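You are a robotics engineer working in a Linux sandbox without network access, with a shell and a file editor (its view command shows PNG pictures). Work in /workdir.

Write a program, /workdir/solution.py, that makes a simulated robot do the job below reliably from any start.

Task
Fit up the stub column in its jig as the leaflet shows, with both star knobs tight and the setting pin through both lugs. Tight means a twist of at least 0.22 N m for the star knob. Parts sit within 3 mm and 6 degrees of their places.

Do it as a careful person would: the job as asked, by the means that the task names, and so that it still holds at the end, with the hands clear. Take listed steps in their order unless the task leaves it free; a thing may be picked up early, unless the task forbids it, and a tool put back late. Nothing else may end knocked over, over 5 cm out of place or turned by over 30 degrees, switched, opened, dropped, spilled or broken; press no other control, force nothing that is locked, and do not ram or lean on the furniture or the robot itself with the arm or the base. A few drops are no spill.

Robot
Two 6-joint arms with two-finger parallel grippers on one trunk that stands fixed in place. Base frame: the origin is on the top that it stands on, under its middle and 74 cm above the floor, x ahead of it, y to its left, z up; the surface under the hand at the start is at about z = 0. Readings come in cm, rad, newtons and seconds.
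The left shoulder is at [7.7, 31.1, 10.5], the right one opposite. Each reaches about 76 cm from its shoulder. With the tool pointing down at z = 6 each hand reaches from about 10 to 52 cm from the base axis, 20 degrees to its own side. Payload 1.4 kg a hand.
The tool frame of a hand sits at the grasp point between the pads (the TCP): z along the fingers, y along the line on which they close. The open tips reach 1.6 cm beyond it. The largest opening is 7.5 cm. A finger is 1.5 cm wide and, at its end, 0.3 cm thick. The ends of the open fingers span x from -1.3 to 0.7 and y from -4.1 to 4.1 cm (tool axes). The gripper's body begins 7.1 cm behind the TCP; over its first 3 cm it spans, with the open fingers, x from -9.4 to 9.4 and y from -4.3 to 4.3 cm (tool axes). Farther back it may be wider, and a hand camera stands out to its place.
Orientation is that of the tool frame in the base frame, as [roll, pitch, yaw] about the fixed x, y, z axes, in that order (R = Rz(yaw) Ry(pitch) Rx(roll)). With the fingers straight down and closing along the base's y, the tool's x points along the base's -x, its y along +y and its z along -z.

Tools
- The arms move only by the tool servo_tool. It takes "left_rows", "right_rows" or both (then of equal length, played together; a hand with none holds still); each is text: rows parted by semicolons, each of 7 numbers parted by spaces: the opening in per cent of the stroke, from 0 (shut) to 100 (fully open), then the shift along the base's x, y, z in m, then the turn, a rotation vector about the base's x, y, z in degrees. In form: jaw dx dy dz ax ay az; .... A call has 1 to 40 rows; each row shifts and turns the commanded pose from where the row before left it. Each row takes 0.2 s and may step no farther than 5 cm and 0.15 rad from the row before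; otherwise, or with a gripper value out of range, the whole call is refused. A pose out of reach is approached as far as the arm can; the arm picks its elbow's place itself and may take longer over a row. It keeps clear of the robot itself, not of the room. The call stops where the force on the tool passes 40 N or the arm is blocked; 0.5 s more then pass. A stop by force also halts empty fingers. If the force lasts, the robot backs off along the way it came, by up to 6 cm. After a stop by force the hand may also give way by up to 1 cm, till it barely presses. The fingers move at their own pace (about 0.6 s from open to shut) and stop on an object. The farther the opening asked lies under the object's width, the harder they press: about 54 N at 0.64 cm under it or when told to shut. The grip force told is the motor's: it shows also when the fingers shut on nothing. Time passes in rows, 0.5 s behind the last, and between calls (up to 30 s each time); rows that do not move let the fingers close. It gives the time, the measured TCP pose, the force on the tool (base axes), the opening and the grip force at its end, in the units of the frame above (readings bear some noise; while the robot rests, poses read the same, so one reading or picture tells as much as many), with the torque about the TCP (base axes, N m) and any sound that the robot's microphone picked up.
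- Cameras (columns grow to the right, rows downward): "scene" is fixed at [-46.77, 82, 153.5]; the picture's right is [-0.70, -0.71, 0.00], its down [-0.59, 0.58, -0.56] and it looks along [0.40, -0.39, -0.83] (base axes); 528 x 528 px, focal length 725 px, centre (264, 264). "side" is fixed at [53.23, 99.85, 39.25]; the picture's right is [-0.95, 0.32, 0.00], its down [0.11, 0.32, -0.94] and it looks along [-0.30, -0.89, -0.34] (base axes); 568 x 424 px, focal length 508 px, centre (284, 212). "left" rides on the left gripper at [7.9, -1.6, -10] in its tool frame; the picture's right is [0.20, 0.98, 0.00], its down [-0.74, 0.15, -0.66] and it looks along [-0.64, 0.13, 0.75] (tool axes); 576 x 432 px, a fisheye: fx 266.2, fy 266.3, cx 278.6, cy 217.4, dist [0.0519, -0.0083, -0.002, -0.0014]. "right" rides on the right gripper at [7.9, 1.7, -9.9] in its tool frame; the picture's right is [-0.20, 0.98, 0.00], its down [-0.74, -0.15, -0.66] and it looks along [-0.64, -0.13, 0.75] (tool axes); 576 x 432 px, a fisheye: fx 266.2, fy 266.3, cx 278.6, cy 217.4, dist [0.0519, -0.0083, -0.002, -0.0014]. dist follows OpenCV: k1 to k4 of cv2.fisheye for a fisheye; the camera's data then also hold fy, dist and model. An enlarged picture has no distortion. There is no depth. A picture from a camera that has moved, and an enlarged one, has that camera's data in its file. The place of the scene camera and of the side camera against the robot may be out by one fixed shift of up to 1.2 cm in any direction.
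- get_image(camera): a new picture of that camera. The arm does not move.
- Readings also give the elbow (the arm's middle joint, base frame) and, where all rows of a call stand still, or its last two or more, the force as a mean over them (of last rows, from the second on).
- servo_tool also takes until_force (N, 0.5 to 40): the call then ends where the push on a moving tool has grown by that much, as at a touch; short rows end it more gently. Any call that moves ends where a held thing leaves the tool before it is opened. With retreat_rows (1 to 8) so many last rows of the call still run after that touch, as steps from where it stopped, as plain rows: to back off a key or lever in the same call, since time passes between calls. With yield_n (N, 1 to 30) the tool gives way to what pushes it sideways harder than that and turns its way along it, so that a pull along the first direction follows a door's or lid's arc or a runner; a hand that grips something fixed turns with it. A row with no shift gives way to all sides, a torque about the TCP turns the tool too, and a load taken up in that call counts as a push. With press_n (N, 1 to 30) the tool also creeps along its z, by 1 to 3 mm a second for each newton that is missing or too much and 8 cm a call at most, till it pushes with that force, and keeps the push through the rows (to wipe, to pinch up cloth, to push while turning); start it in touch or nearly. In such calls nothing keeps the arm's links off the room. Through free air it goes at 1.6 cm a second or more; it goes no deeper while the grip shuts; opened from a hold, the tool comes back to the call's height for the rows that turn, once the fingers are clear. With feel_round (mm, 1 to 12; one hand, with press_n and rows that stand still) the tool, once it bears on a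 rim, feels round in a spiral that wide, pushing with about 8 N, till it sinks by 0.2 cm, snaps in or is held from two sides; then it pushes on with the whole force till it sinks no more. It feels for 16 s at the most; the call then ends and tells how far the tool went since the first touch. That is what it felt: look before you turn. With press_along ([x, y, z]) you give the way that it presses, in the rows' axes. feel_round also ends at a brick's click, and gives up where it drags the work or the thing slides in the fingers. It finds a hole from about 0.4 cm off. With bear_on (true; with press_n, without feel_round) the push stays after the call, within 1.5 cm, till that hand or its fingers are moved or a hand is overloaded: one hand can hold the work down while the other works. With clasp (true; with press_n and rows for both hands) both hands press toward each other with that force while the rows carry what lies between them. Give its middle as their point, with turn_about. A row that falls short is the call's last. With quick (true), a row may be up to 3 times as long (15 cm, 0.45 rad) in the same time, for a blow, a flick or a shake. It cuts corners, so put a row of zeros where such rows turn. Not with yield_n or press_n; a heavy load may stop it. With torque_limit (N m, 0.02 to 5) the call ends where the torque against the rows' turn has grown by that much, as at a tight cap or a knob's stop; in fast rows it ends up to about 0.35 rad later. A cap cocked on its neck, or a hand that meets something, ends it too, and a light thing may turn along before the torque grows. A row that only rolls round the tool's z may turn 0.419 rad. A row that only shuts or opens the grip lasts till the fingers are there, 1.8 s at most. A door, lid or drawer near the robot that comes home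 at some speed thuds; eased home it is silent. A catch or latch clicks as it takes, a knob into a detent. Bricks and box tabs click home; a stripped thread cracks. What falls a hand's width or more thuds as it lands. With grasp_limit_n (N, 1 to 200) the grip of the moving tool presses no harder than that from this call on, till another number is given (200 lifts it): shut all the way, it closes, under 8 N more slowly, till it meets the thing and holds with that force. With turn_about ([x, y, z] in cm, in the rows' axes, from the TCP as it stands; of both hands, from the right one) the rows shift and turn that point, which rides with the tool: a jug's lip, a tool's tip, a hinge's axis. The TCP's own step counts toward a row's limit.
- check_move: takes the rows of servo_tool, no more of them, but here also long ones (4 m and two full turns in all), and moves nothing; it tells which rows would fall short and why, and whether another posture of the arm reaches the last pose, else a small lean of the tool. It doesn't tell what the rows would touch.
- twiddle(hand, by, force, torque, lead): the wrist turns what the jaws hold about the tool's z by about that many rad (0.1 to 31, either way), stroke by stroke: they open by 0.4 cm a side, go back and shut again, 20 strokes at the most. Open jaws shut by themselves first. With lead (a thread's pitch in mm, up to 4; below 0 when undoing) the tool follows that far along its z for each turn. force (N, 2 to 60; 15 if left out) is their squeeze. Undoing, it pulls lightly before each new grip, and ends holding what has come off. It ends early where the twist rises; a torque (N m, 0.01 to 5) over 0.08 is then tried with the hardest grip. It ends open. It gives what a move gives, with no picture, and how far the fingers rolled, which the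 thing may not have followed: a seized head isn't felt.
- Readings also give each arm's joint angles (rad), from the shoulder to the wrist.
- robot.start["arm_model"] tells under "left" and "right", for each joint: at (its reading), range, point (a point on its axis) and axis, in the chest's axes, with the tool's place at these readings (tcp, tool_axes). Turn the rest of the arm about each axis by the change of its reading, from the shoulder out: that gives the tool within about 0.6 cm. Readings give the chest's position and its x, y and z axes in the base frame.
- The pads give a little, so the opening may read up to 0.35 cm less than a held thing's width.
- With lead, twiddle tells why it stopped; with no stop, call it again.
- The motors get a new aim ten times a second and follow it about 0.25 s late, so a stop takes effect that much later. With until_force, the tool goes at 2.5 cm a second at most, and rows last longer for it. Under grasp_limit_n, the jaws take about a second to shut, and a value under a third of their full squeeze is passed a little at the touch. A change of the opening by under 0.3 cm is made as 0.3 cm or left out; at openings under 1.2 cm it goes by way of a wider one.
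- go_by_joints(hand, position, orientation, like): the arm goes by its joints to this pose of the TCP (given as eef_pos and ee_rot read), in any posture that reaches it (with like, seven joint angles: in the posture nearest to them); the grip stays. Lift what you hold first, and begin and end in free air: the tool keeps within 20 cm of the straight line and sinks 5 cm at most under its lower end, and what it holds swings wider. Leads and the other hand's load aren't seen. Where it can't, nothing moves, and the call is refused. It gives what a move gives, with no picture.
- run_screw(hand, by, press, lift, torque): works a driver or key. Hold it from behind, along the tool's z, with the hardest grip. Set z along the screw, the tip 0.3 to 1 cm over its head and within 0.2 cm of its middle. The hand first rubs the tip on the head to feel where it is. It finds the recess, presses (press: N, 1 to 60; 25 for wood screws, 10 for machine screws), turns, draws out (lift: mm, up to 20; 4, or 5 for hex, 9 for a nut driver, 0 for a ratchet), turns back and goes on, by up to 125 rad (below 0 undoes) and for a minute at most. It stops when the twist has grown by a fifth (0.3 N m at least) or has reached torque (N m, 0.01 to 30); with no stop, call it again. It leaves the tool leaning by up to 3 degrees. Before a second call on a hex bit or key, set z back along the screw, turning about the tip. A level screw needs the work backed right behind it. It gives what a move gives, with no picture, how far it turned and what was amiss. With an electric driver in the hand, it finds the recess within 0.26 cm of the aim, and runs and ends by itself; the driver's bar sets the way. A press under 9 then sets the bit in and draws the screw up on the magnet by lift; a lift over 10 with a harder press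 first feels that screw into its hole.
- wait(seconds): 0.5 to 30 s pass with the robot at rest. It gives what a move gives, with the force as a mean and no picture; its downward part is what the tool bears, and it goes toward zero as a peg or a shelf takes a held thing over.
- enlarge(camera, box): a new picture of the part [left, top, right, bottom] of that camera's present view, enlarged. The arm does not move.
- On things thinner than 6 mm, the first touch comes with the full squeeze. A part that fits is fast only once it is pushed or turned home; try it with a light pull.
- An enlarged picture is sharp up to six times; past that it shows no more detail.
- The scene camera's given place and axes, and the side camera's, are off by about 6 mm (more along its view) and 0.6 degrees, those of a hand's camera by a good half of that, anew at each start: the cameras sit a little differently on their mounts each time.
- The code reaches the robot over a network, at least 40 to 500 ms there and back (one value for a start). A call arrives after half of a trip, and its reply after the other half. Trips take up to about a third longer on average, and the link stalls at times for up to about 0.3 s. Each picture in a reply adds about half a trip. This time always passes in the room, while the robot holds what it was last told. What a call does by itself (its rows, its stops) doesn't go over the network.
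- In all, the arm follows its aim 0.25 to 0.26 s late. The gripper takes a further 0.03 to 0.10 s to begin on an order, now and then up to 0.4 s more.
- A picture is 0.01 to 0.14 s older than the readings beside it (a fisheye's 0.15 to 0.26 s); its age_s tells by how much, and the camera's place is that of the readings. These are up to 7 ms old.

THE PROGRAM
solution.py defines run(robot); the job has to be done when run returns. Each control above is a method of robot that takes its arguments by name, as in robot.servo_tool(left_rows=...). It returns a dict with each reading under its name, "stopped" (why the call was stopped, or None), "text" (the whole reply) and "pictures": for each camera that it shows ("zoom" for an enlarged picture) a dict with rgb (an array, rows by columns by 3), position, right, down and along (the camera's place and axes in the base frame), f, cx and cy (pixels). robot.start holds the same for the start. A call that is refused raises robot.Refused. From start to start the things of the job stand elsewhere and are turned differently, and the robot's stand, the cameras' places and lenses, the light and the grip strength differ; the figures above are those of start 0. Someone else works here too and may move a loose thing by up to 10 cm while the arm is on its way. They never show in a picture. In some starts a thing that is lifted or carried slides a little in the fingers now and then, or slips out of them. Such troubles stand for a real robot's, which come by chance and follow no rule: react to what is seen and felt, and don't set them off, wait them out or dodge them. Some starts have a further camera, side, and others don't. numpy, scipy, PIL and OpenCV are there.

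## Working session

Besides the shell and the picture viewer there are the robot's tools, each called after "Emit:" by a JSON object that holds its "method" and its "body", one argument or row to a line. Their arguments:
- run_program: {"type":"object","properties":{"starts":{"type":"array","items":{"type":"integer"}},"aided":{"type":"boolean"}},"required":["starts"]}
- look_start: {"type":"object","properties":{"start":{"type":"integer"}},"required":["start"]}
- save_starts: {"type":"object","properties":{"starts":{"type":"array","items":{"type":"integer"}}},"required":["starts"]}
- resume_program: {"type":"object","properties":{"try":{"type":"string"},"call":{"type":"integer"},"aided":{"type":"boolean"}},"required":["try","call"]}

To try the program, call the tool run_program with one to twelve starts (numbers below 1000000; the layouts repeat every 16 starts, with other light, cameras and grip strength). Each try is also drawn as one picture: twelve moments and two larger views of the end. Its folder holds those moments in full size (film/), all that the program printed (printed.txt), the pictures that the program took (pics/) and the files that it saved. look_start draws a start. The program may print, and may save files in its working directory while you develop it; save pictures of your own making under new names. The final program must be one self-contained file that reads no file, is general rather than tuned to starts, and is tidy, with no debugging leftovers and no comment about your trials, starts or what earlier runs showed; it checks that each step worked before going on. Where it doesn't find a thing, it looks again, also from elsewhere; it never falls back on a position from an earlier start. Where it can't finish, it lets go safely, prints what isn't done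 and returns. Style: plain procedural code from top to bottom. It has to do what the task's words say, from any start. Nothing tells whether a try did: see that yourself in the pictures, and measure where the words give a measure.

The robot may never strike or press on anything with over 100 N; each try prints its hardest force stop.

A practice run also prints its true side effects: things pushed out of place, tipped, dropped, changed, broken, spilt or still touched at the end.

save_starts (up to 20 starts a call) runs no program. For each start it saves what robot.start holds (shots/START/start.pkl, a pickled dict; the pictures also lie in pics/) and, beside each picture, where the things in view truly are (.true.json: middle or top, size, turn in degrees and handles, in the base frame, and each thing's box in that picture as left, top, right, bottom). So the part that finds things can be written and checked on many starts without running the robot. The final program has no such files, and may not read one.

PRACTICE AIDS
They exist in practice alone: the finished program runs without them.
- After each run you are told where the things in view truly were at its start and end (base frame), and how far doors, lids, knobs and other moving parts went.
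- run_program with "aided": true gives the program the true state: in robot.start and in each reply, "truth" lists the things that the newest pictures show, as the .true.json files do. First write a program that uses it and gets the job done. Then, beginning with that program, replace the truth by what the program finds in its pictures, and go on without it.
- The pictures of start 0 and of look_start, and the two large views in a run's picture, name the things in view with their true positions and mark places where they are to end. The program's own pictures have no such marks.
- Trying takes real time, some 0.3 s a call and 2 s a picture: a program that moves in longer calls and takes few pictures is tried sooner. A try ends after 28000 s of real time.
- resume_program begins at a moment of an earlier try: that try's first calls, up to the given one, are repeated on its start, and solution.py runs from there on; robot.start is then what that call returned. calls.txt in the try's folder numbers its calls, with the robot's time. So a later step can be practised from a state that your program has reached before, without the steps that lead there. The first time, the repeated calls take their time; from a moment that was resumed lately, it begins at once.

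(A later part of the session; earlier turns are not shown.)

```bash
cd /workdir/dev; cat track.py parts.py
```

```text
from kin import *

# ---------------------------------------------------------------- fitting edges of known shapes to pictures
# A scene maps names to nodes. A node stands at a pose in its parent's frame and may be moved by the fit;
# its doubt is a 6 x 6 root of the covariance of that pose.

ROUNDING = 0.012


def doubt(x=0.0, y=0.0, z=0.0, roll=0.0, pitch=0.0, yaw=0.0):
    return np.diag([x, y, z, *np.radians([roll, pitch, yaw])])


def node(parent, at, mesh=None, root=None, traced=True):
    return {'parent': parent, 'at': at, 'mesh': mesh, 'root': root, 'traced': traced, 'u': np.zeros(6)}


def lineage(scene, name):
    return [] if name is None else [name] + lineage(scene, scene[name]['parent'])


def local(n):
    return n['at'] if n['root'] is None else n['at'] @ from_twist(n['root'] @ n['u'])


def placed(scene, name):
    return np.eye(4) if name is None else placed(scene, scene[name]['parent']) @ local(scene[name])


def gradients(picture, blur):
    """Colour gradients of the picture, in units of what counts as a clear edge."""
    store = picture.setdefault('gradients', {})
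    if blur not in store:
        image = cv2.GaussianBlur(16 * np.sqrt(picture['rgb'].astype(np.float32) + 6), (0, 0), blur)
        gx, gy = cv2.Sobel(image, -1, 1, 0), cv2.Sobel(image, -1, 0, 1)
        grain = np.median(np.linalg.norm(gx[::5, ::5], axis=2))
        clear = max(3.5 * grain, 36 / (blur + 0.5))
        store[blur] = gx / clear, gy / clear
    return store[blur]


def in_picture(picture, pixels, border=3):
    height, width = picture['rgb'].shape[:2]
    inside = ((pixels > border) & (pixels < (width - border, height - border))).all(-1)
    if 'dist' in picture:
        inside &= np.linalg.norm(pixels - (picture['cx'], picture['cy']), axis=-1) < 1.03 * picture['f']
    return inside


def edge_points(picture, mesh, M, spacing):
    """Points along the mesh's edges that face the camera, with their ways, in the mesh's frame, and their edges' numbers."""
    edges, beside = mesh['edges'], mesh['beside']
    facing = np.einsum('ijk,ik->ij', beside, inverse(M)[:3, 3] - edges.mean(1)) > 0
    sharp = np.einsum('ij,ij->i', beside[:, 0], beside[:, 1]) < 0.8
    edges = edges[np.where(sharp, facing.any(1), facing[:, 0] != facing[:, 1])]
    ends = unit(apply(M, edges))
    length = picture['f'] * np.linalg.norm(ends[:, 1] - ends[:, 0], axis=1) / spacing
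    marks = np.arange(0.5, length.sum())
    which = np.searchsorted(np.cumsum(length), marks)
    part = (np.cumsum(length)[which] - marks) / length[which]
    way = edges[which, 1] - edges[which, 0]
    points = edges[which, 0] + way * part[:, None]
    seen = apply(M, points)
    keep = (seen[:, 2] > 1) & in_picture(picture, project(picture, seen))
    return points[keep], unit(way[keep]), which[keep]


def outline(scene, picture, camera, spacing):
    """The edge points that the camera should see: owner, place in the owner's frame, pixel and normal."""
    to_camera = inverse(placed(scene, camera))
    frames = {name: to_camera @ placed(scene, name) for name, n in scene.items() if n['mesh'] is not None}
    owner, edge, own, points, ways = [], [], [], [], []
    for name, M in frames.items():
        if scene[name]['traced']:
            P, way, which = edge_points(picture, scene[name]['mesh'], M, spacing)
            owner += [name] * len(P)
            edge += list(which)
            own.append(P)
            points.append(apply(M, P))
            ways.append(way @ M[:3, :3].T)
    owner, own, points, ways = np.array(owner, str), np.vstack(own), np.vstack(points), np.vstack(ways)
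    keep = np.ones(len(points), bool)
    for name, M in frames.items():
        back = inverse(M)
        keep[keep] = ~hidden(apply(back, points[keep]), scene[name]['mesh'], back[:3, 3])
    pixels = project(picture, points[keep])
    along = unit(project(picture, points[keep] + 0.01 * ways[keep]) - pixels)
    return {'owner': owner[keep], 'edge': np.array(edge)[keep], 'own': own[keep], 'points': points[keep], 'pixels': pixels,
            'normals': np.c_[-along[:, 1], along[:, 0]]}


def edges_near(picture, pixels, normals, radius):
    """Offsets along each normal, and strengths, of the best few edges that run the right way."""
    gx, gy = gradients(picture, 0.8 if radius < 8 else 1.4)
    steps = np.arange(-radius - 1, radius + 2)
    along = np.c_[normals[:, 1], -normals[:, 0]]
    across_sum = along_sum = 0
    for aside in (-1.5, 0, 1.5):
        at = (pixels[:, None] + normals[:, None] * steps[:, None] + along[:, None] * aside - 0.5).astype(np.float32)
        x, y = (cv2.remap(g, at[..., 0], at[..., 1], cv2.INTER_LINEAR) for g in (gx, gy))
        across_sum = across_sum + x * normals[:, :1, None] + y * normals[:, 1:, None]
        along_sum = along_sum + x * along[:, :1, None] + y * along[:, 1:, None]
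    g = np.linalg.norm(across_sum, axis=2) / 3
    clean = g - np.linalg.norm(along_sum, axis=2) / 2
    before, here, after = g[:, :-2], g[:, 1:-1], g[:, 2:]
    strength = np.where((here >= after) & (here > before) & (clean[:, 1:-1] > 0.25), clean[:, 1:-1], 0)
    offsets = steps[1:-1] + 0.5 * (before - after) / np.minimum(before - 2 * here + after, -1e-6)
    best = np.argsort(-strength, axis=1)[:, :4]
    strength = np.take_along_axis(strength, best, 1)
    return np.take_along_axis(offsets, best, 1).clip(-99, 99), strength / np.sqrt(1 + strength ** 2)


def fit(scene, views, radii, spacing=5):
    """Moves the doubtful nodes onto the edges in the views, each a picture and its camera's node."""
    free = [name for name, n in scene.items() if n['root'] is not None]
    for radius in radii:
        found = []
        for picture, camera in views:
            seen = outline(scene, picture, camera, spacing)
            if len(seen['own']):
                found.append((picture, camera, seen, *edges_near(picture, seen['pixels'], seen['normals'], radius)))
        for width in radius * np.array([0.6, 0.45, 0.33, 0.25]):
            H = np.eye(6 * len(free))
            b = -np.concatenate([scene[name]['u'] for name in free])
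            poses = {name: placed(scene, name) for name in scene}
            support = {}
            for picture, camera, seen, offsets, strengths in found:
                to_camera = inverse(poses[camera])
                for name in np.unique(seen['owner']):
                    rows = seen['owner'] == name
                    P, normals = apply(to_camera @ poses[name], seen['own'][rows]), seen['normals'][rows]
                    pixels = project(picture, P)
                    slope = np.stack([((project(picture, P + step) - pixels) * normals).sum(1) for step in 1e-3 * np.eye(3)], 1) * 1e3
                    misses = offsets[rows] - ((pixels - seen['pixels'][rows]) * normals).sum(1)[:, None]
                    likely = strengths[rows] * np.exp(-0.5 * (misses / width) ** 2)
                    pick = np.arange(len(P)), likely.argmax(1)
                    weight = likely[pick] / (likely[pick] + 0.25) / max(width, 1.0) ** 2
                    carriers, eyes = lineage(scene, name), lineage(scene, camera)
                    J = np.zeros((len(P), len(b)))
                    for k, other in enumerate(free):
                        sign = (other in carriers) - (other in eyes)
                        if sign:
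                            M = to_camera @ poses[other]
                            pull = slope @ M[:3, :3]
                            J[:, 6 * k:6 * k + 6] = sign * np.c_[pull, np.cross(apply(inverse(M), P), pull)] @ scene[other]['root']
                    # The points of one edge share an error, as edges are a little rounded.
                    terms = np.c_[J, misses[pick]]
                    starts = np.flatnonzero(np.diff(seen['edge'][rows], prepend=-1))
                    sums = np.add.reduceat(terms * weight[:, None], starts)
                    blunt = (ROUNDING * np.linalg.norm(slope, axis=1, keepdims=True)) ** 2
                    shared = np.add.reduceat(weight, starts) + 1 / blunt[starts, 0]
                    products = terms.T @ (terms * weight[:, None]) - sums.T @ (sums / shared[:, None])
                    H += products[:-1, :-1]
                    b += products[:-1, -1]
                    matched = (strengths[rows] * np.exp(-0.5 * misses ** 2 / (1 + blunt))).max(1).sum()
                    support[name] = support.get(name, 0) + np.array([matched, len(P)])
            for name, step in zip(free, np.linalg.solve(H, b).reshape(-1, 6)):
                scene[name]['u'] = scene[name]['u'] + step
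    covariance = np.linalg.inv(H)
    for k, name in enumerate(free):
        root = scene[name]['root']
        scene[name]['covariance'] = root @ covariance[6 * k:6 * k + 6, 6 * k:6 * k + 6] @ root.T
    for name, n in scene.items():
        n['matched'], n['expected'] = support.get(name, (0.0, 0.0))


def edge_maps(picture, blur):
    """For each of eight directions, how near each pixel is to an edge across that direction, from 0 to 255."""
    if 'maps' not in picture:
        gx, gy = gradients(picture, 0.8)
        xx, xy, yy = (gx * gx).sum(2), (gx * gy).sum(2), (gy * gy).sum(2)
        picture['maps'] = []
        for angle in np.arange(8) * np.pi / 8:
            c, s = np.float32(np.cos(angle)), np.float32(np.sin(angle))
            across = np.maximum(c * c * xx + 2 * c * s * xy + s * s * yy, 0)
            strength = np.maximum(np.sqrt(across) - 1.5 * np.sqrt(np.maximum(xx + yy - across, 0)) - 0.2, 0)
            picture['maps'].append((255 * strength / (1 + strength)).astype(np.uint8))
    reach = np.ones((2 * int(blur / 2) + 1,) * 2, np.uint8)
    maps = np.array([cv2.GaussianBlur(cv2.dilate(m, reach), (0, 0), blur) for m in picture['maps']])
    maps[:, [0, -1]] = maps[:, :, [0, -1]] = 0
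    return maps


def search(scene, name, picture, camera, blurs=(6, 4, 2.5, 1.5, 1), count=1500):
    """Tries many poses of one node within its doubt and moves it to the one that meets most edges."""
    n = scene[name]
    seen = outline(scene, picture, camera, 4)
    is_eye = name in lineage(scene, camera)
    rows = np.flatnonzero([(name in lineage(scene, owner)) != is_eye for owner in seen['owner']])
    if len(rows) < 8:
        return
    rows = rows[np.linspace(0, len(rows) - 1, min(len(rows), 260)).astype(int)]
    bins = np.round(np.arctan2(seen['normals'][rows, 1], seen['normals'][rows, 0]) / (np.pi / 8)).astype(int) % 8
    to_camera = inverse(placed(scene, camera))
    rest = to_camera @ placed(scene, n['parent']) @ n['at']
    now = to_camera @ placed(scene, name)
    own = apply(inverse(rest if is_eye else now), seen['points'][rows])
    height, width = picture['rgb'].shape[:2]
    rng = np.random.default_rng(0)
    used = np.abs(n['root']).sum(0) > 0
    tries = np.vstack([n['u'], rng.normal(size=(2 * count, 6)) * used])
    for blur in blurs:
        maps = edge_maps(picture, blur)
        for _ in range(2):
            twists = tries @ n['root'].T
            R = Rotation.from_rotvec(twists[:, 3:]).as_matrix()
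            if is_eye:
                P = apply(now, (own - twists[:, None, :3]) @ R)
            else:
                P = apply(rest, own @ R.transpose(0, 2, 1) + twists[:, None, :3])
            pixels = project(picture, P).astype(int)
            score = maps[bins, pixels[..., 1].clip(0, height - 1), pixels[..., 0].clip(0, width - 1)].mean(1) / 255
            order = np.argsort(0.002 * (tries ** 2).sum(1) - score)
            best = tries[order[:max(count // 25, 12)]]
            first, second, third = (best[rng.integers(len(best), size=count)] for _ in range(3))
            tries = np.vstack([best, first + rng.uniform(0.1, 0.7, (count, 1)) * (second - third)])
    n['u'] = best[0]
from track import *

# ---------------------------------------------------------------- the shapes of things
# Each thing's frame lies on the face that it rests on. Blocks are what the arms keep clear of.

BOTH = (-1, 1)
UPRIGHT = turn('x', 90)
BOARD = turn('y', -32)


def jig_mesh():
    solids = [prism(oblong(0, 0, 19, 30, 0.4), 0, 2, [circle(a * 7.8, y, 0.8, 14) for a in BOTH for y in range(-10, 11, 5)])]
    for a in BOTH:
        solids += [lathe(a * 4.8, -a * 4.8, [(0.65, 2), (0.65, 2.9), (0.3, 3.72)], 14),
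                   lathe(a * 4.5, a * 9, [(0.5, 2), (0.5, 4.62)], 14),
                   prism(oblong(a * 4.5, a * 12.1, 3.55, 1.8), 2, 2.58)]
        for b in BOTH:
            solids += [prism(oblong(a * 4.5 + b * 1.565, a * 12.1, 0.4, 1.55), 2.58, 3.2),
                       prism(circle(a * 8.1, b * 13.6, 0.5, 14), 2, 2.03)]
    return joined(solids)


def holder_mesh():
    slots = [oblong(-4.25, 7.5 - 5 * k, 2.1, 0.7) for k in range(4)] + [oblong(4.25, 7.5 - 5 * k, 2.5, 0.7) for k in range(2)]
    solids = [prism(oblong(0, 0, 15.5, 20), 0, 2, slots)]
    for a in BOTH:
        solids.append(prism(oblong(4.25 + a * 2.3, -5.5, 0.8, 4), 2, 2.8))
        solids += [prism(oblong(4.25 + a * 2.3, -5.5 + b * 1.06, 0.8, 0.58), 2.8, 3.2) for b in BOTH]
    return joined(solids)


def rest_mesh():
    return joined([prism(oblong(0, 0, 15, 23.5), 0, 0.8)] + [prism(oblong(a * 3.05, 0, 1, 22.5), 0.8, 2) for a in BOTH])


def sole_mesh():
    holes = [oblong(0, 0, 5.1, 5.1)] + [circle(a * 4.8, b * 4.8, 0.705, 16) for a in BOTH for b in BOTH]
    holes += [oblong(a * 4.5, 0, 2, 0.66) for a in BOTH] + [oblong(0, a * 4.5, 0.66, 2) for a in BOTH]
    return prism(oblong(0, 0, 13, 13, 0.2), 0, 0.6, holes)


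def head_mesh():
    holes = [oblong(a * 2.35, 0, 0.4, 2.1) for a in BOTH] + [oblong(0, a * 1.6, 2.4, 0.66) for a in BOTH]
    return prism(oblong(0, 0, 9.4, 5.6, 0.2), 0, 0.6, holes)


def post_mesh():
    tube = prism(oblong(0, 0, 5, 5, 0.2), 0, 10, [oblong(0, 0, 4.4, 4.4, 0.1)])
    return joined([tube] + [prism(oblong(a * 2.35, 0, 0.3, 2), 10, 10.6) for a in BOTH])


def knob_mesh():
    angle = np.arange(36) * np.pi / 18
    radius = 1.8 + 0.2 * np.cos(6 * angle)
    star = np.c_[radius * np.cos(angle), radius * np.sin(angle)]
    return joined([prism(star, 0.87, 2.4, [circle(0, 0, 0.55)]), lathe(0, 0, [(1.15, 0), (1.15, 0.87)], 24)])


def tabbed(profile, tab, holes=()):
    """An upright plate whose profile begins and ends on its foot, with a tab below."""
    half = [(tab / 2 - 0.05, -0.56), (tab / 2, -0.42), (tab / 2, 0)]
    under = [(-x, z) for x, z in half[::-1]] + half
    return moved(prism(under + profile, -0.29, 0.29, holes), UPRIGHT)


MESH = {
    'jig': jig_mesh(), 'holder': holder_mesh(), 'rest': rest_mesh(),
    'leaflet': moved(prism(oblong(0, 0, 0.3, 42), 0, 30), inverse(BOARD)),
    'sole': sole_mesh(), 'head': head_mesh(), 'post': post_mesh(), 'knob': knob_mesh(),
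    'strap': prism(oblong(0, 0, 7, 2.4, 0.2), 0, 1, [circle(0, 0, 0.58)]),
    'gusset': tabbed([(1.8, 0), (1.8, 1.15), (-0.3, 6), (-1.9, 6), (-1.9, 0.6), (-1.3, 0)], 1.9),
    'lug': tabbed([(2.2, 0), (2.2, 4.1), (1.9, 4.4), (-1.9, 4.4), (-2.2, 4.1), (-2.2, 0)], 2.3, [circle(0, 2.6, 0.7)]),
    'pin': moved(lathe(0, 0, [(0.35, -4.5), (0.627, -3.6), (0.627, 3.6), (0.35, 4.5)], 24), turn('y', 90))}


def block(x, y, length, width, low, high, frame=np.eye(4)):
    return frame @ shift(x, y, (low + high) / 2), np.array([length, width, high - low]) / 2


BLOCKS = {
    'jig': [block(0, 0, 19, 30, 0, 2)] + [b for a in BOTH for b in (
        block(a * 4.8, -a * 4.8, 1.2, 1.2, 2, 3.7), block(a * 4.5, a * 9, 1, 1, 2, 4.6), block(a * 4.5, a * 12.1, 3.6, 1.8, 2, 3.2))],
    'holder': [block(0, 0, 15.5, 20, 0, 2)] + [b for a in BOTH for b in (
        block(4.25 + a * 2.3, -5.5, 0.8, 4, 2, 2.8), block(4.25 + a * 2.3, -5.5, 0.8, 2.7, 2.8, 3.2))],
    'rest': [block(0, 0, 15, 23.5, 0, 0.8)] + [block(a * 3.05, 0, 1, 22.5, 0.8, 2) for a in BOTH],
    'leaflet': [block(5, 0, 11, 43, 0, 31, inverse(BOARD)), block(10, 0, 20, 43, 0, 1)],
    'sole': [block(0, 0, 13, 13, 0, 0.6)], 'head': [block(0, 0, 9.4, 5.6, 0, 0.6)],
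    'post': [block(0, 0, 5, 5, 0, 10), block(0, 0, 5, 2, 10, 10.6)],
    'knob': [block(0, 0, 3.8, 3.8, 0, 2.4)], 'strap': [block(0, 0, 7, 2.4, 0, 1)],
    'gusset': [block(-0.05, 0, 3.7, 0.6, -0.6, 2.5), block(-0.35, 0, 3.1, 0.6, 2.5, 4.2), block(-0.7, 0, 2.4, 0.6, 4.2, 6)],
    'lug': [block(0, 0, 4.4, 0.6, -0.6, 4.4)], 'pin': [block(0, 0, 9, 1.2, -0.6, 0.6)]}

# A finger's sections in the tool frame: z, front, back, and its inner and outer side beyond the opening.
FINGER = [(-6.3, 0.55, -7.9, 0.4, 2.7), (-3.3, 0.42, -5.18, 0.216, 1.646), (-1.09, 0.37, -3.2, 0.085, 0.76),
          (0.2, 0.36, -2.03, 0.005, 0.538), (1.6, 0.37, -0.756, 0.0, 0.285)]
PALM = prism(oblong(-4.3, 0, 10.6, 9.8), -16, -6.3)


def fingers_mesh(opening, spare=0.0):
    fingers = []
    for side in BOTH:
        rings = []
        for z, front, back, inner, outer in FINGER:
            ring = [(back - spare, inner - spare), (front + spare, inner - spare),
                    (front + spare, outer + spare), (back - spare, inner + 0.25 + spare)]
            rings.append([(x, side * (opening / 2 + y), z + spare) for x, y in ring[::side]])
        fingers.append(loft(rings))
    return joined(fingers)
```

```bash
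cd /workdir/dev; cat arm.py see.py
```

```text
from parts import *

# ---------------------------------------------------------------- keeping clear
# The cell is a dict: the robot, its newest readings, the things (a scene) and each hand's calibration and load.

STROKE = 7.5
STAND = [block(0, 0, 11, 11, 0, 9), block(-3, 0, 9, 9, 9, 30), block(-8, 0, 14, 16, 30, 80)] + [
    b for side in BOTH for b in (block(6, 30 * side, 11, 11, 0, 15), block(5, 30 * side, 9, 21, 0, 2))]
ARM_BALLS = {1: [(0, 0, z, 4.3) for z in (10, 16, 21)],
             2: [(0, 0, 0, 5.2), (5, 0, 5, 4.6), (11, 0, 6, 4), (17, 0, 6, 4), (24.5, 0, 6, 4.6)],
             3: [(0, 0, -7.4, 4.6), (4, 0, -7.4, 3.6), (-4, 0, -7.4, 3.6)]}


class Trouble(Exception):
    """A step did not work."""


def other(hand):
    return 'right' if hand == 'left' else 'left'


def kind_of(name):
    return name.split()[0]


def hand_balls(hand, opening):
    """Balls, as x, y, z and radius in the tool frame, that wrap the gripper and its camera."""
    z = np.r_[np.arange(1.6, -2, -0.45), -2.6, -3.4, -4.4, -5.4]
    front, back, inner, outer = (np.interp(z, *np.array(FINGER).T[[0, k]]) for k in range(1, 5))
    front = np.maximum(front, 0.7)
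    balls = [np.c_[x, side * (opening / 2 + y), z, 0 * z] for side in BOTH
             for x, y in ((front, inner), (front, outer), (back, inner), (back, inner + 0.3), ((front + back) / 2, outer * 0.8))]
    balls.append([(x, y, -7.4, 1.1) for x in np.linspace(-8.5, 0, 6) for y in np.linspace(-4, 4, 6)])
    balls.append([(0, side * (opening / 2 + 1.7), -6.8, 1.1) for side in BOTH])
    balls.append([(-4.4, 0, z, 3.6) for z in (-11, -14, -17)])
    balls.append([(x, -SIDE[hand] * (0.2 * x), z, r) for x, z, r in ((1, -11, 1.8), (3.5, -11, 1.5), (5.8, -11, 1.6), (8.3, -10.5, 2.1))])
    return np.vstack(balls)


def thing_balls(kind, M):
    points = []
    for frame, half in BLOCKS[kind]:
        grid = np.meshgrid(*(np.linspace(-h, h, int(np.ceil(h / 0.8)) + 1) for h in half))
        grid = np.stack(grid, -1).reshape(-1, 3)
        points.append(apply(M @ frame, grid[(np.abs(grid) > half - 1e-6).sum(1) > 1]))
    points = np.vstack(points)
    return np.c_[points, np.zeros(len(points))]


def carried(frames, balls):
    balls = np.asarray(balls, float)
    centres = balls[:, :3] @ frames[:, :3, :3].transpose(0, 2, 1) + frames[:, None, :3, 3]
    return np.concatenate([centres, np.tile(balls[:, 3:], (len(frames), 1, 1))], 2)


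def joints_read(cell, hand):
    a, side = cell['now'][hand + '_joint angles'], SIDE[hand]
    return np.array([-a[0] * side, a[1], a[3], a[4], (a[5] - np.pi / 2) * side, a[6] * side])


def joints_now(cell, hand):
    return joints_read(cell, hand) + cell[hand]['offsets']


def tool_now(cell, hand):
    """Where the tool truly is: the readings, with the joints' offsets and what the last look added."""
    arm, q, drift = cell[hand], joints_read(cell, hand), cell[hand]['drift']
    tool = tool_read(cell['now'], hand) @ inverse(links(DRAWN[hand], q)[-1]) @ links(arm, q + arm['offsets'])[-1]
    return pose(tool[:3, 3] + drift[:3, 3], drift[:3, :3] @ tool[:3, :3])


def obstacles(cell, hand=None, without=()):
    """The blocks round an arm, the other arm's among them if a hand is named."""
    things = cell['things']
    blocks = STAND + cell['unseen']
    for name in things:
        if name not in without and things[name]['parent'] not in SIDE and name not in SIDE:
            M = placed(things, name)
            blocks = blocks + [(M @ frame, half) for frame, half in BLOCKS[kind_of(name)]]
    if hand:
        frames = links(cell[other(hand)], joints_now(cell, other(hand)))
        blocks = blocks + [block(0, 0, 10, 10, 0, 31, frames[1]), block(11, 0, 36, 10, -4, 11, frames[2]),
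                           block(0, 0, 15, 10, -12, 4, frames[3]), block(0, 0, 21, 13, -20, 2, frames[6])]
    return np.array([inverse(frame) for frame, _ in blocks]), np.array([half for _, half in blocks])


def clearance(cell, hand, q, balls, blocks):
    """The least gap, for each row of joint angles, between the arm and the table, the blocks and itself."""
    frames = links(cell[hand], np.atleast_2d(q))
    limbs = np.concatenate([carried(frames[k], b) for k, b in ARM_BALLS.items()], 1)
    gripper = carried(frames[-1], balls)
    own = gripper[:, (balls[:, 3] > 0) & (balls[:, 3] < 3)][:, :, None] - limbs[:, None, :8] * (1, 1, 1, -1)
    least = (np.linalg.norm(own[..., :3], axis=3) - own[..., 3]).min((1, 2)) + 2
    everything = np.concatenate([limbs[:, 3:], gripper], 1)
    centres, radii = everything[..., :3], everything[..., 3]
    least = np.minimum(least, (centres[..., 2] - radii).min(1))
    for back, half in zip(*blocks):
        tools = np.linalg.norm(np.maximum(np.abs(apply(back, frames[-1][:, :3, 3])) - half, 0), axis=1)
        if tools.min() < 25 or half.max() > 7:
            outside = np.abs(apply(back, centres)) - half
            gap = np.linalg.norm(np.maximum(outside, 0), axis=2) + np.minimum(outside.max(2), 0)
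            least = np.minimum(least, (gap - radii).min(1))
    return least


def leeway(q):
    """How far the nearest joint is from its limit."""
    return -1.0 if q is None else np.minimum(q - LOWEST, HIGHEST - q).min()


def load_balls(cell, hand):
    balls = [hand_balls(hand, cell['now'][hand + '_grip_width'])]
    for name, thing in cell['things'].items():
        if thing['parent'] == hand:
            balls.append(thing_balls(kind_of(name), thing['at']))
    return np.vstack(balls)


def between(a, b, step=0.04):
    return np.linspace(a, b, int(np.abs(b - a).max() / step) + 2)


def route(cell, hand, goal):
    """Joint angles to pass through, so that the arm and its load stay clear on the way to the goal."""
    start, balls, blocks = joints_now(cell, hand), load_balls(cell, hand), obstacles(cell, hand)
    ends = np.array([start, goal])
    places, gaps = links(cell[hand], ends)[-1][:, :3, 3], clearance(cell, hand, ends, balls, blocks)

    def free(a, b):
        for step in (0.2, 0.03):
            q = between(a, b, step)
            away = np.linalg.norm(links(cell[hand], q)[-1][:, None, :3, 3] - places, axis=2)
            if (clearance(cell, hand, q, balls, blocks) < np.minimum(2.5, (gaps - 0.15 + 0.15 * away).min(1))).any():
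                return False
        return True

    if free(start, goal):
        return [start, goal]
    rng = np.random.default_rng(0)
    for spread in (0.3, 0.6, 1.0, 1.5):
        near = []
        for end in ends:
            tries = end + spread * (rng.normal(size=(40, 6)) * (0.3, 0.25, 0.3, 0.3, 0.3, 0.4) + (0, -0.4, 0, 0.1, 0, 0))
            tries = np.clip(tries, LOWEST + 0.1, HIGHEST - 0.1)
            near.append([end] + list(itertools.islice((q for q in tries if q[2] > 0.4 and free(end, q)), 8)))
        pairs = sorted(itertools.product(*near), key=lambda p: np.linalg.norm(np.diff([start, *p, goal], axis=0), axis=1).sum())
        for a, b in pairs[1:]:
            if free(a, b):
                return [start] + [q for q in (a, b) if not (q == ends).all(1).any()] + [goal]
    raise Trouble(f'the {hand} arm has no clear way')


# ---------------------------------------------------------------- moving

def step_between(a, b):
    """The shift, and the turn about the TCP, from one pose to another, in the base's axes."""
    return np.r_[b[:3, 3] - a[:3, 3], Rotation.from_matrix(b[:3, :3] @ a[:3, :3].T).as_rotvec()]


def servo(cell, hand, steps, **options):
    jaw = 100 * cell[hand]['jaw'] / STROKE
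    rows = [' '.join(f'{v:.5f}' for v in (jaw, *step[:3] / 100, *np.degrees(step[3:]))) for step in np.array(steps, float)]
    for first in range(0, len(rows), 40):
        cell['now'] = cell['robot'].servo_tool(**{hand + '_rows': ';'.join(rows[first:first + 40])}, **options)
        if cell['now']['stopped']:
            break
    cell['things'][hand]['at'] = tool_now(cell, hand)
    return cell['now']['stopped']


def eased(count):
    """From 0 to 1 in so many gentle steps, and one more to come to rest."""
    t = np.r_[np.linspace(0, 1, count + 1), 1]
    return t * t * (3 - 2 * t)


def travel(cell, hand, goal):
    """Goes through free air to these joint angles."""
    if leeway(goal) < 0:
        raise Trouble(f'the {hand} arm falls short')
    cell[hand]['drift'] = np.eye(4)
    stops = np.array(route(cell, hand, goal)) - cell[hand]['offsets']
    for stop in stops[1:]:
        start = joints_read(cell, hand)
        tools = links(DRAWN[hand], np.linspace(start, stop, 21))[-1]
        pace = np.abs([step_between(a, b) for a, b in zip(tools, tools[1:])])
        count = int(30 * max(np.linalg.norm(pace[:, :3], axis=1).max() / 3.5, np.linalg.norm(pace[:, 3:], axis=1).max() / 0.13)) + 3
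        tools = links(DRAWN[hand], start + eased(count)[:, None] * (stop - start))[-1]
        if servo(cell, hand, [step_between(a, b) for a, b in zip(tools, tools[1:])]):
            raise Trouble(f'the {hand} arm was stopped on its way')


def step_to(cell, hand, tool):
    """The step of the readings that takes the true tool to this pose."""
    step = step_between(tool_now(cell, hand), tool)
    read, true = jacobian(DRAWN[hand], joints_read(cell, hand)), jacobian(cell[hand], joints_now(cell, hand))
    weights = np.array([1, 1, 1, 20, 20, 20])
    A = true * weights[:, None]
    return step + (read - true) @ np.linalg.solve(A.T @ A + 0.5 * np.eye(6), A.T @ (step * weights))


def glide(cell, hand, tool, speed=1.0, **options):
    """Goes straight to a pose close by, by so many cm a row."""
    step = step_to(cell, hand, tool)
    count = int(1.5 * max(np.linalg.norm(step[:3]) / speed, np.linalg.norm(step[3:]) / 0.06)) + 1
    return servo(cell, hand, np.diff(eased(count))[:, None] * step, **options)


def sweep(cell, hand, tools, **options):
    """Moves the tool as from each of these poses to the next."""
    drift = cell[hand]['drift']
    q = [joints_for(cell[hand], pose(M[:3, 3] - drift[:3, 3], drift[:3, :3].T @ M[:3, :3])) for M in tools]
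    if any(angles is None for angles in q):
        raise Trouble(f'the {hand} arm falls short')
    tools = links(DRAWN[hand], np.array(q) - cell[hand]['offsets'])[-1]
    return servo(cell, hand, [step_between(a, b) for a, b in zip(tools, tools[1:])] + [np.zeros(6)], **options)


def rise(cell, hand, height, rows=3):
    return servo(cell, hand, np.outer(np.diff(eased(rows)), (0, 0, height, 0, 0, 0)))


def miss(cell, hand, tool, point=(0, 0, 0)):
    """How far, in cm and degrees, a point of the tool is from where this pose would put it."""
    step = step_between(tool_now(cell, hand) @ shift(*point), tool @ shift(*point))
    return np.linalg.norm(step[:3]), np.degrees(np.linalg.norm(step[3:]))


def settle(cell, hand, tool, within=0.1, point=(0, 0, 0), tries=6):
    """Nudges the tool until it rests at the pose in spite of the joints' friction."""
    for _ in range(tries):
        far, turned = miss(cell, hand, tool, point)
        if far < within and turned < 0.2 + 6 * within:
            return True
        if servo(cell, hand, np.outer([0.5, 0.4, 0, 0], step_to(cell, hand, tool))):
            return False
    return False


def open_to(cell, hand, opening, **options):
    cell[hand]['jaw'] = float(np.clip(opening, 0, STROKE))
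    servo(cell, hand, np.zeros((3, 6)), **options)
    return cell['now'][hand + '_grip_width']
from arm import *

# ---------------------------------------------------------------- looking

def new_cell(robot):
    cell = {'robot': robot, 'now': robot.start, 'things': {}, 'views': [], 'done': {},
            'unseen': [block(55, 0, 90, 200, 0, 11), block(70, 0, 40, 200, 0, 30)]}
    for hand in SIDE:
        lens = robot.start['pictures'][hand]
        cell[hand] = {'foot': DRAWN[hand]['foot'], 'pads': DRAWN[hand]['pads'] + (-0.2, 0, 0.22), 'offsets': np.zeros(6),
                      'first joints': joints_read(cell, hand), 'drift': np.eye(4), 'jaw': STROKE, 'lens': lens,
                      'mount': inverse(tool_read(robot.start, hand)) @ camera_pose(lens),
                      'mount doubt': doubt(0.4, 0.4, 0.6, 0.3, 0.3, 0.3)}
        cell['things'][hand] = node(None, tool_now(cell, hand))
    return cell


def wide_picture(cell, hand):
    return cell['robot'].get_image(camera=hand)['pictures'][hand]


def close_picture(cell, hand, points):
    """An enlarged picture round points that are given in the camera's frame."""
    lens = cell[hand]['lens']
    size = np.array(lens['rgb'].shape[1::-1])
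    pixels = project(lens, points)
    low = np.clip(pixels.min(0) - 8, (60, 0), size - (120, 60))
    high = np.clip(pixels.max(0) + 8, low + 50, size - (60, 0))
    return cell['robot'].enlarge(camera=hand, box=[int(v) for v in (*low, *high)])['pictures']['zoom']


def share(n):
    """The part of a node's edges that the last fit found."""
    return n['matched'] / max(n['expected'], 10)


def calibrate_mount(cell, hand):
    """Finds the camera's true place on the gripper from the fingers' outline."""
    arm, opening = cell[hand], cell['now'][hand + '_grip_width']
    tips = [(0, side * (opening / 2 + 1.2), z) for side in BOTH for z in (2, -2)]
    picture = close_picture(cell, hand, apply(inverse(arm['mount']), tips))
    scene = {'camera': node(None, arm['mount'], root=arm['mount doubt']), 'fingers': node(None, np.eye(4), fingers_mesh(opening))}
    search(scene, 'camera', picture, 'camera')
    fit(scene, [(picture, 'camera')], (8, 5, 3, 2))
    note('mount', hand, share(scene['fingers']), apply(inverse(placed(scene, 'camera')), (0, 0, 0)))
    if share(scene['fingers']) > 0.3:
        arm['mount'] = placed(scene, 'camera')
        arm['mount doubt'] = np.linalg.cholesky(scene['camera']['covariance'] + doubt(0.02, 0.02, 0.04, 0.02, 0.02, 0.02) ** 2)


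def viewpoint(cell, hand, target, distance, roll=None, seed=0):
    """Joint angles from which the hand's camera looks down on a point from about that far."""
    rng, now = np.random.default_rng(seed), joints_now(cell, hand)
    choices = []
    for _ in range(900):
        slant, far, aside = abs(rng.normal(0, 30)), distance * rng.uniform(0.8, 1.25), rng.uniform((-32, -18), (-6, 18))
        eye = pose(target) @ turn('zxz', (rng.uniform(0, 360), 180 - slant, rng.uniform(0, 360))) @ shift(z=-far)
        q = joints_for(cell[hand], eye @ turn('xy', aside) @ inverse(cell[hand]['mount']))
        if leeway(q) > 0.12 and q[2] > 0.5:
            cost = slant / 25 + 4 * abs(np.log(far / distance)) + (0.25 * np.abs(q - now).sum() if roll is None else abs(q[5] - roll))
            choices.append((cost, q))
    balls, blocks = load_balls(cell, hand), obstacles(cell, hand)
    for _, q in sorted(choices, key=lambda choice: choice[0]):
        if clearance(cell, hand, q, balls, blocks)[0] > 3:
            return q
    return None


def view(cell, hand, target, distance, roll=None):
    """Goes to look at a point and keeps the picture; tells whether the arm could."""
    q = viewpoint(cell, hand, target, distance, roll, len(cell['views']))
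    if q is not None:
        travel(cell, hand, q)
        cell['views'].append({'hand': hand, 'joints': joints_read(cell, hand), 'opening': cell['now'][hand + '_grip_width'],
                              'picture': wide_picture(cell, hand)})
    return q is not None


def tool_of(cell, seen):
    return links(cell[seen['hand']], seen['joints'] + cell[seen['hand']]['offsets'])[-1]


def park(cell, hand):
    goal = np.array([SIDE[hand] * 0.5, -0.35, 1.75, 1.2, 0, 0])
    if np.abs(joints_now(cell, hand) - goal).max() > 0.2:
        travel(cell, hand, goal)
```

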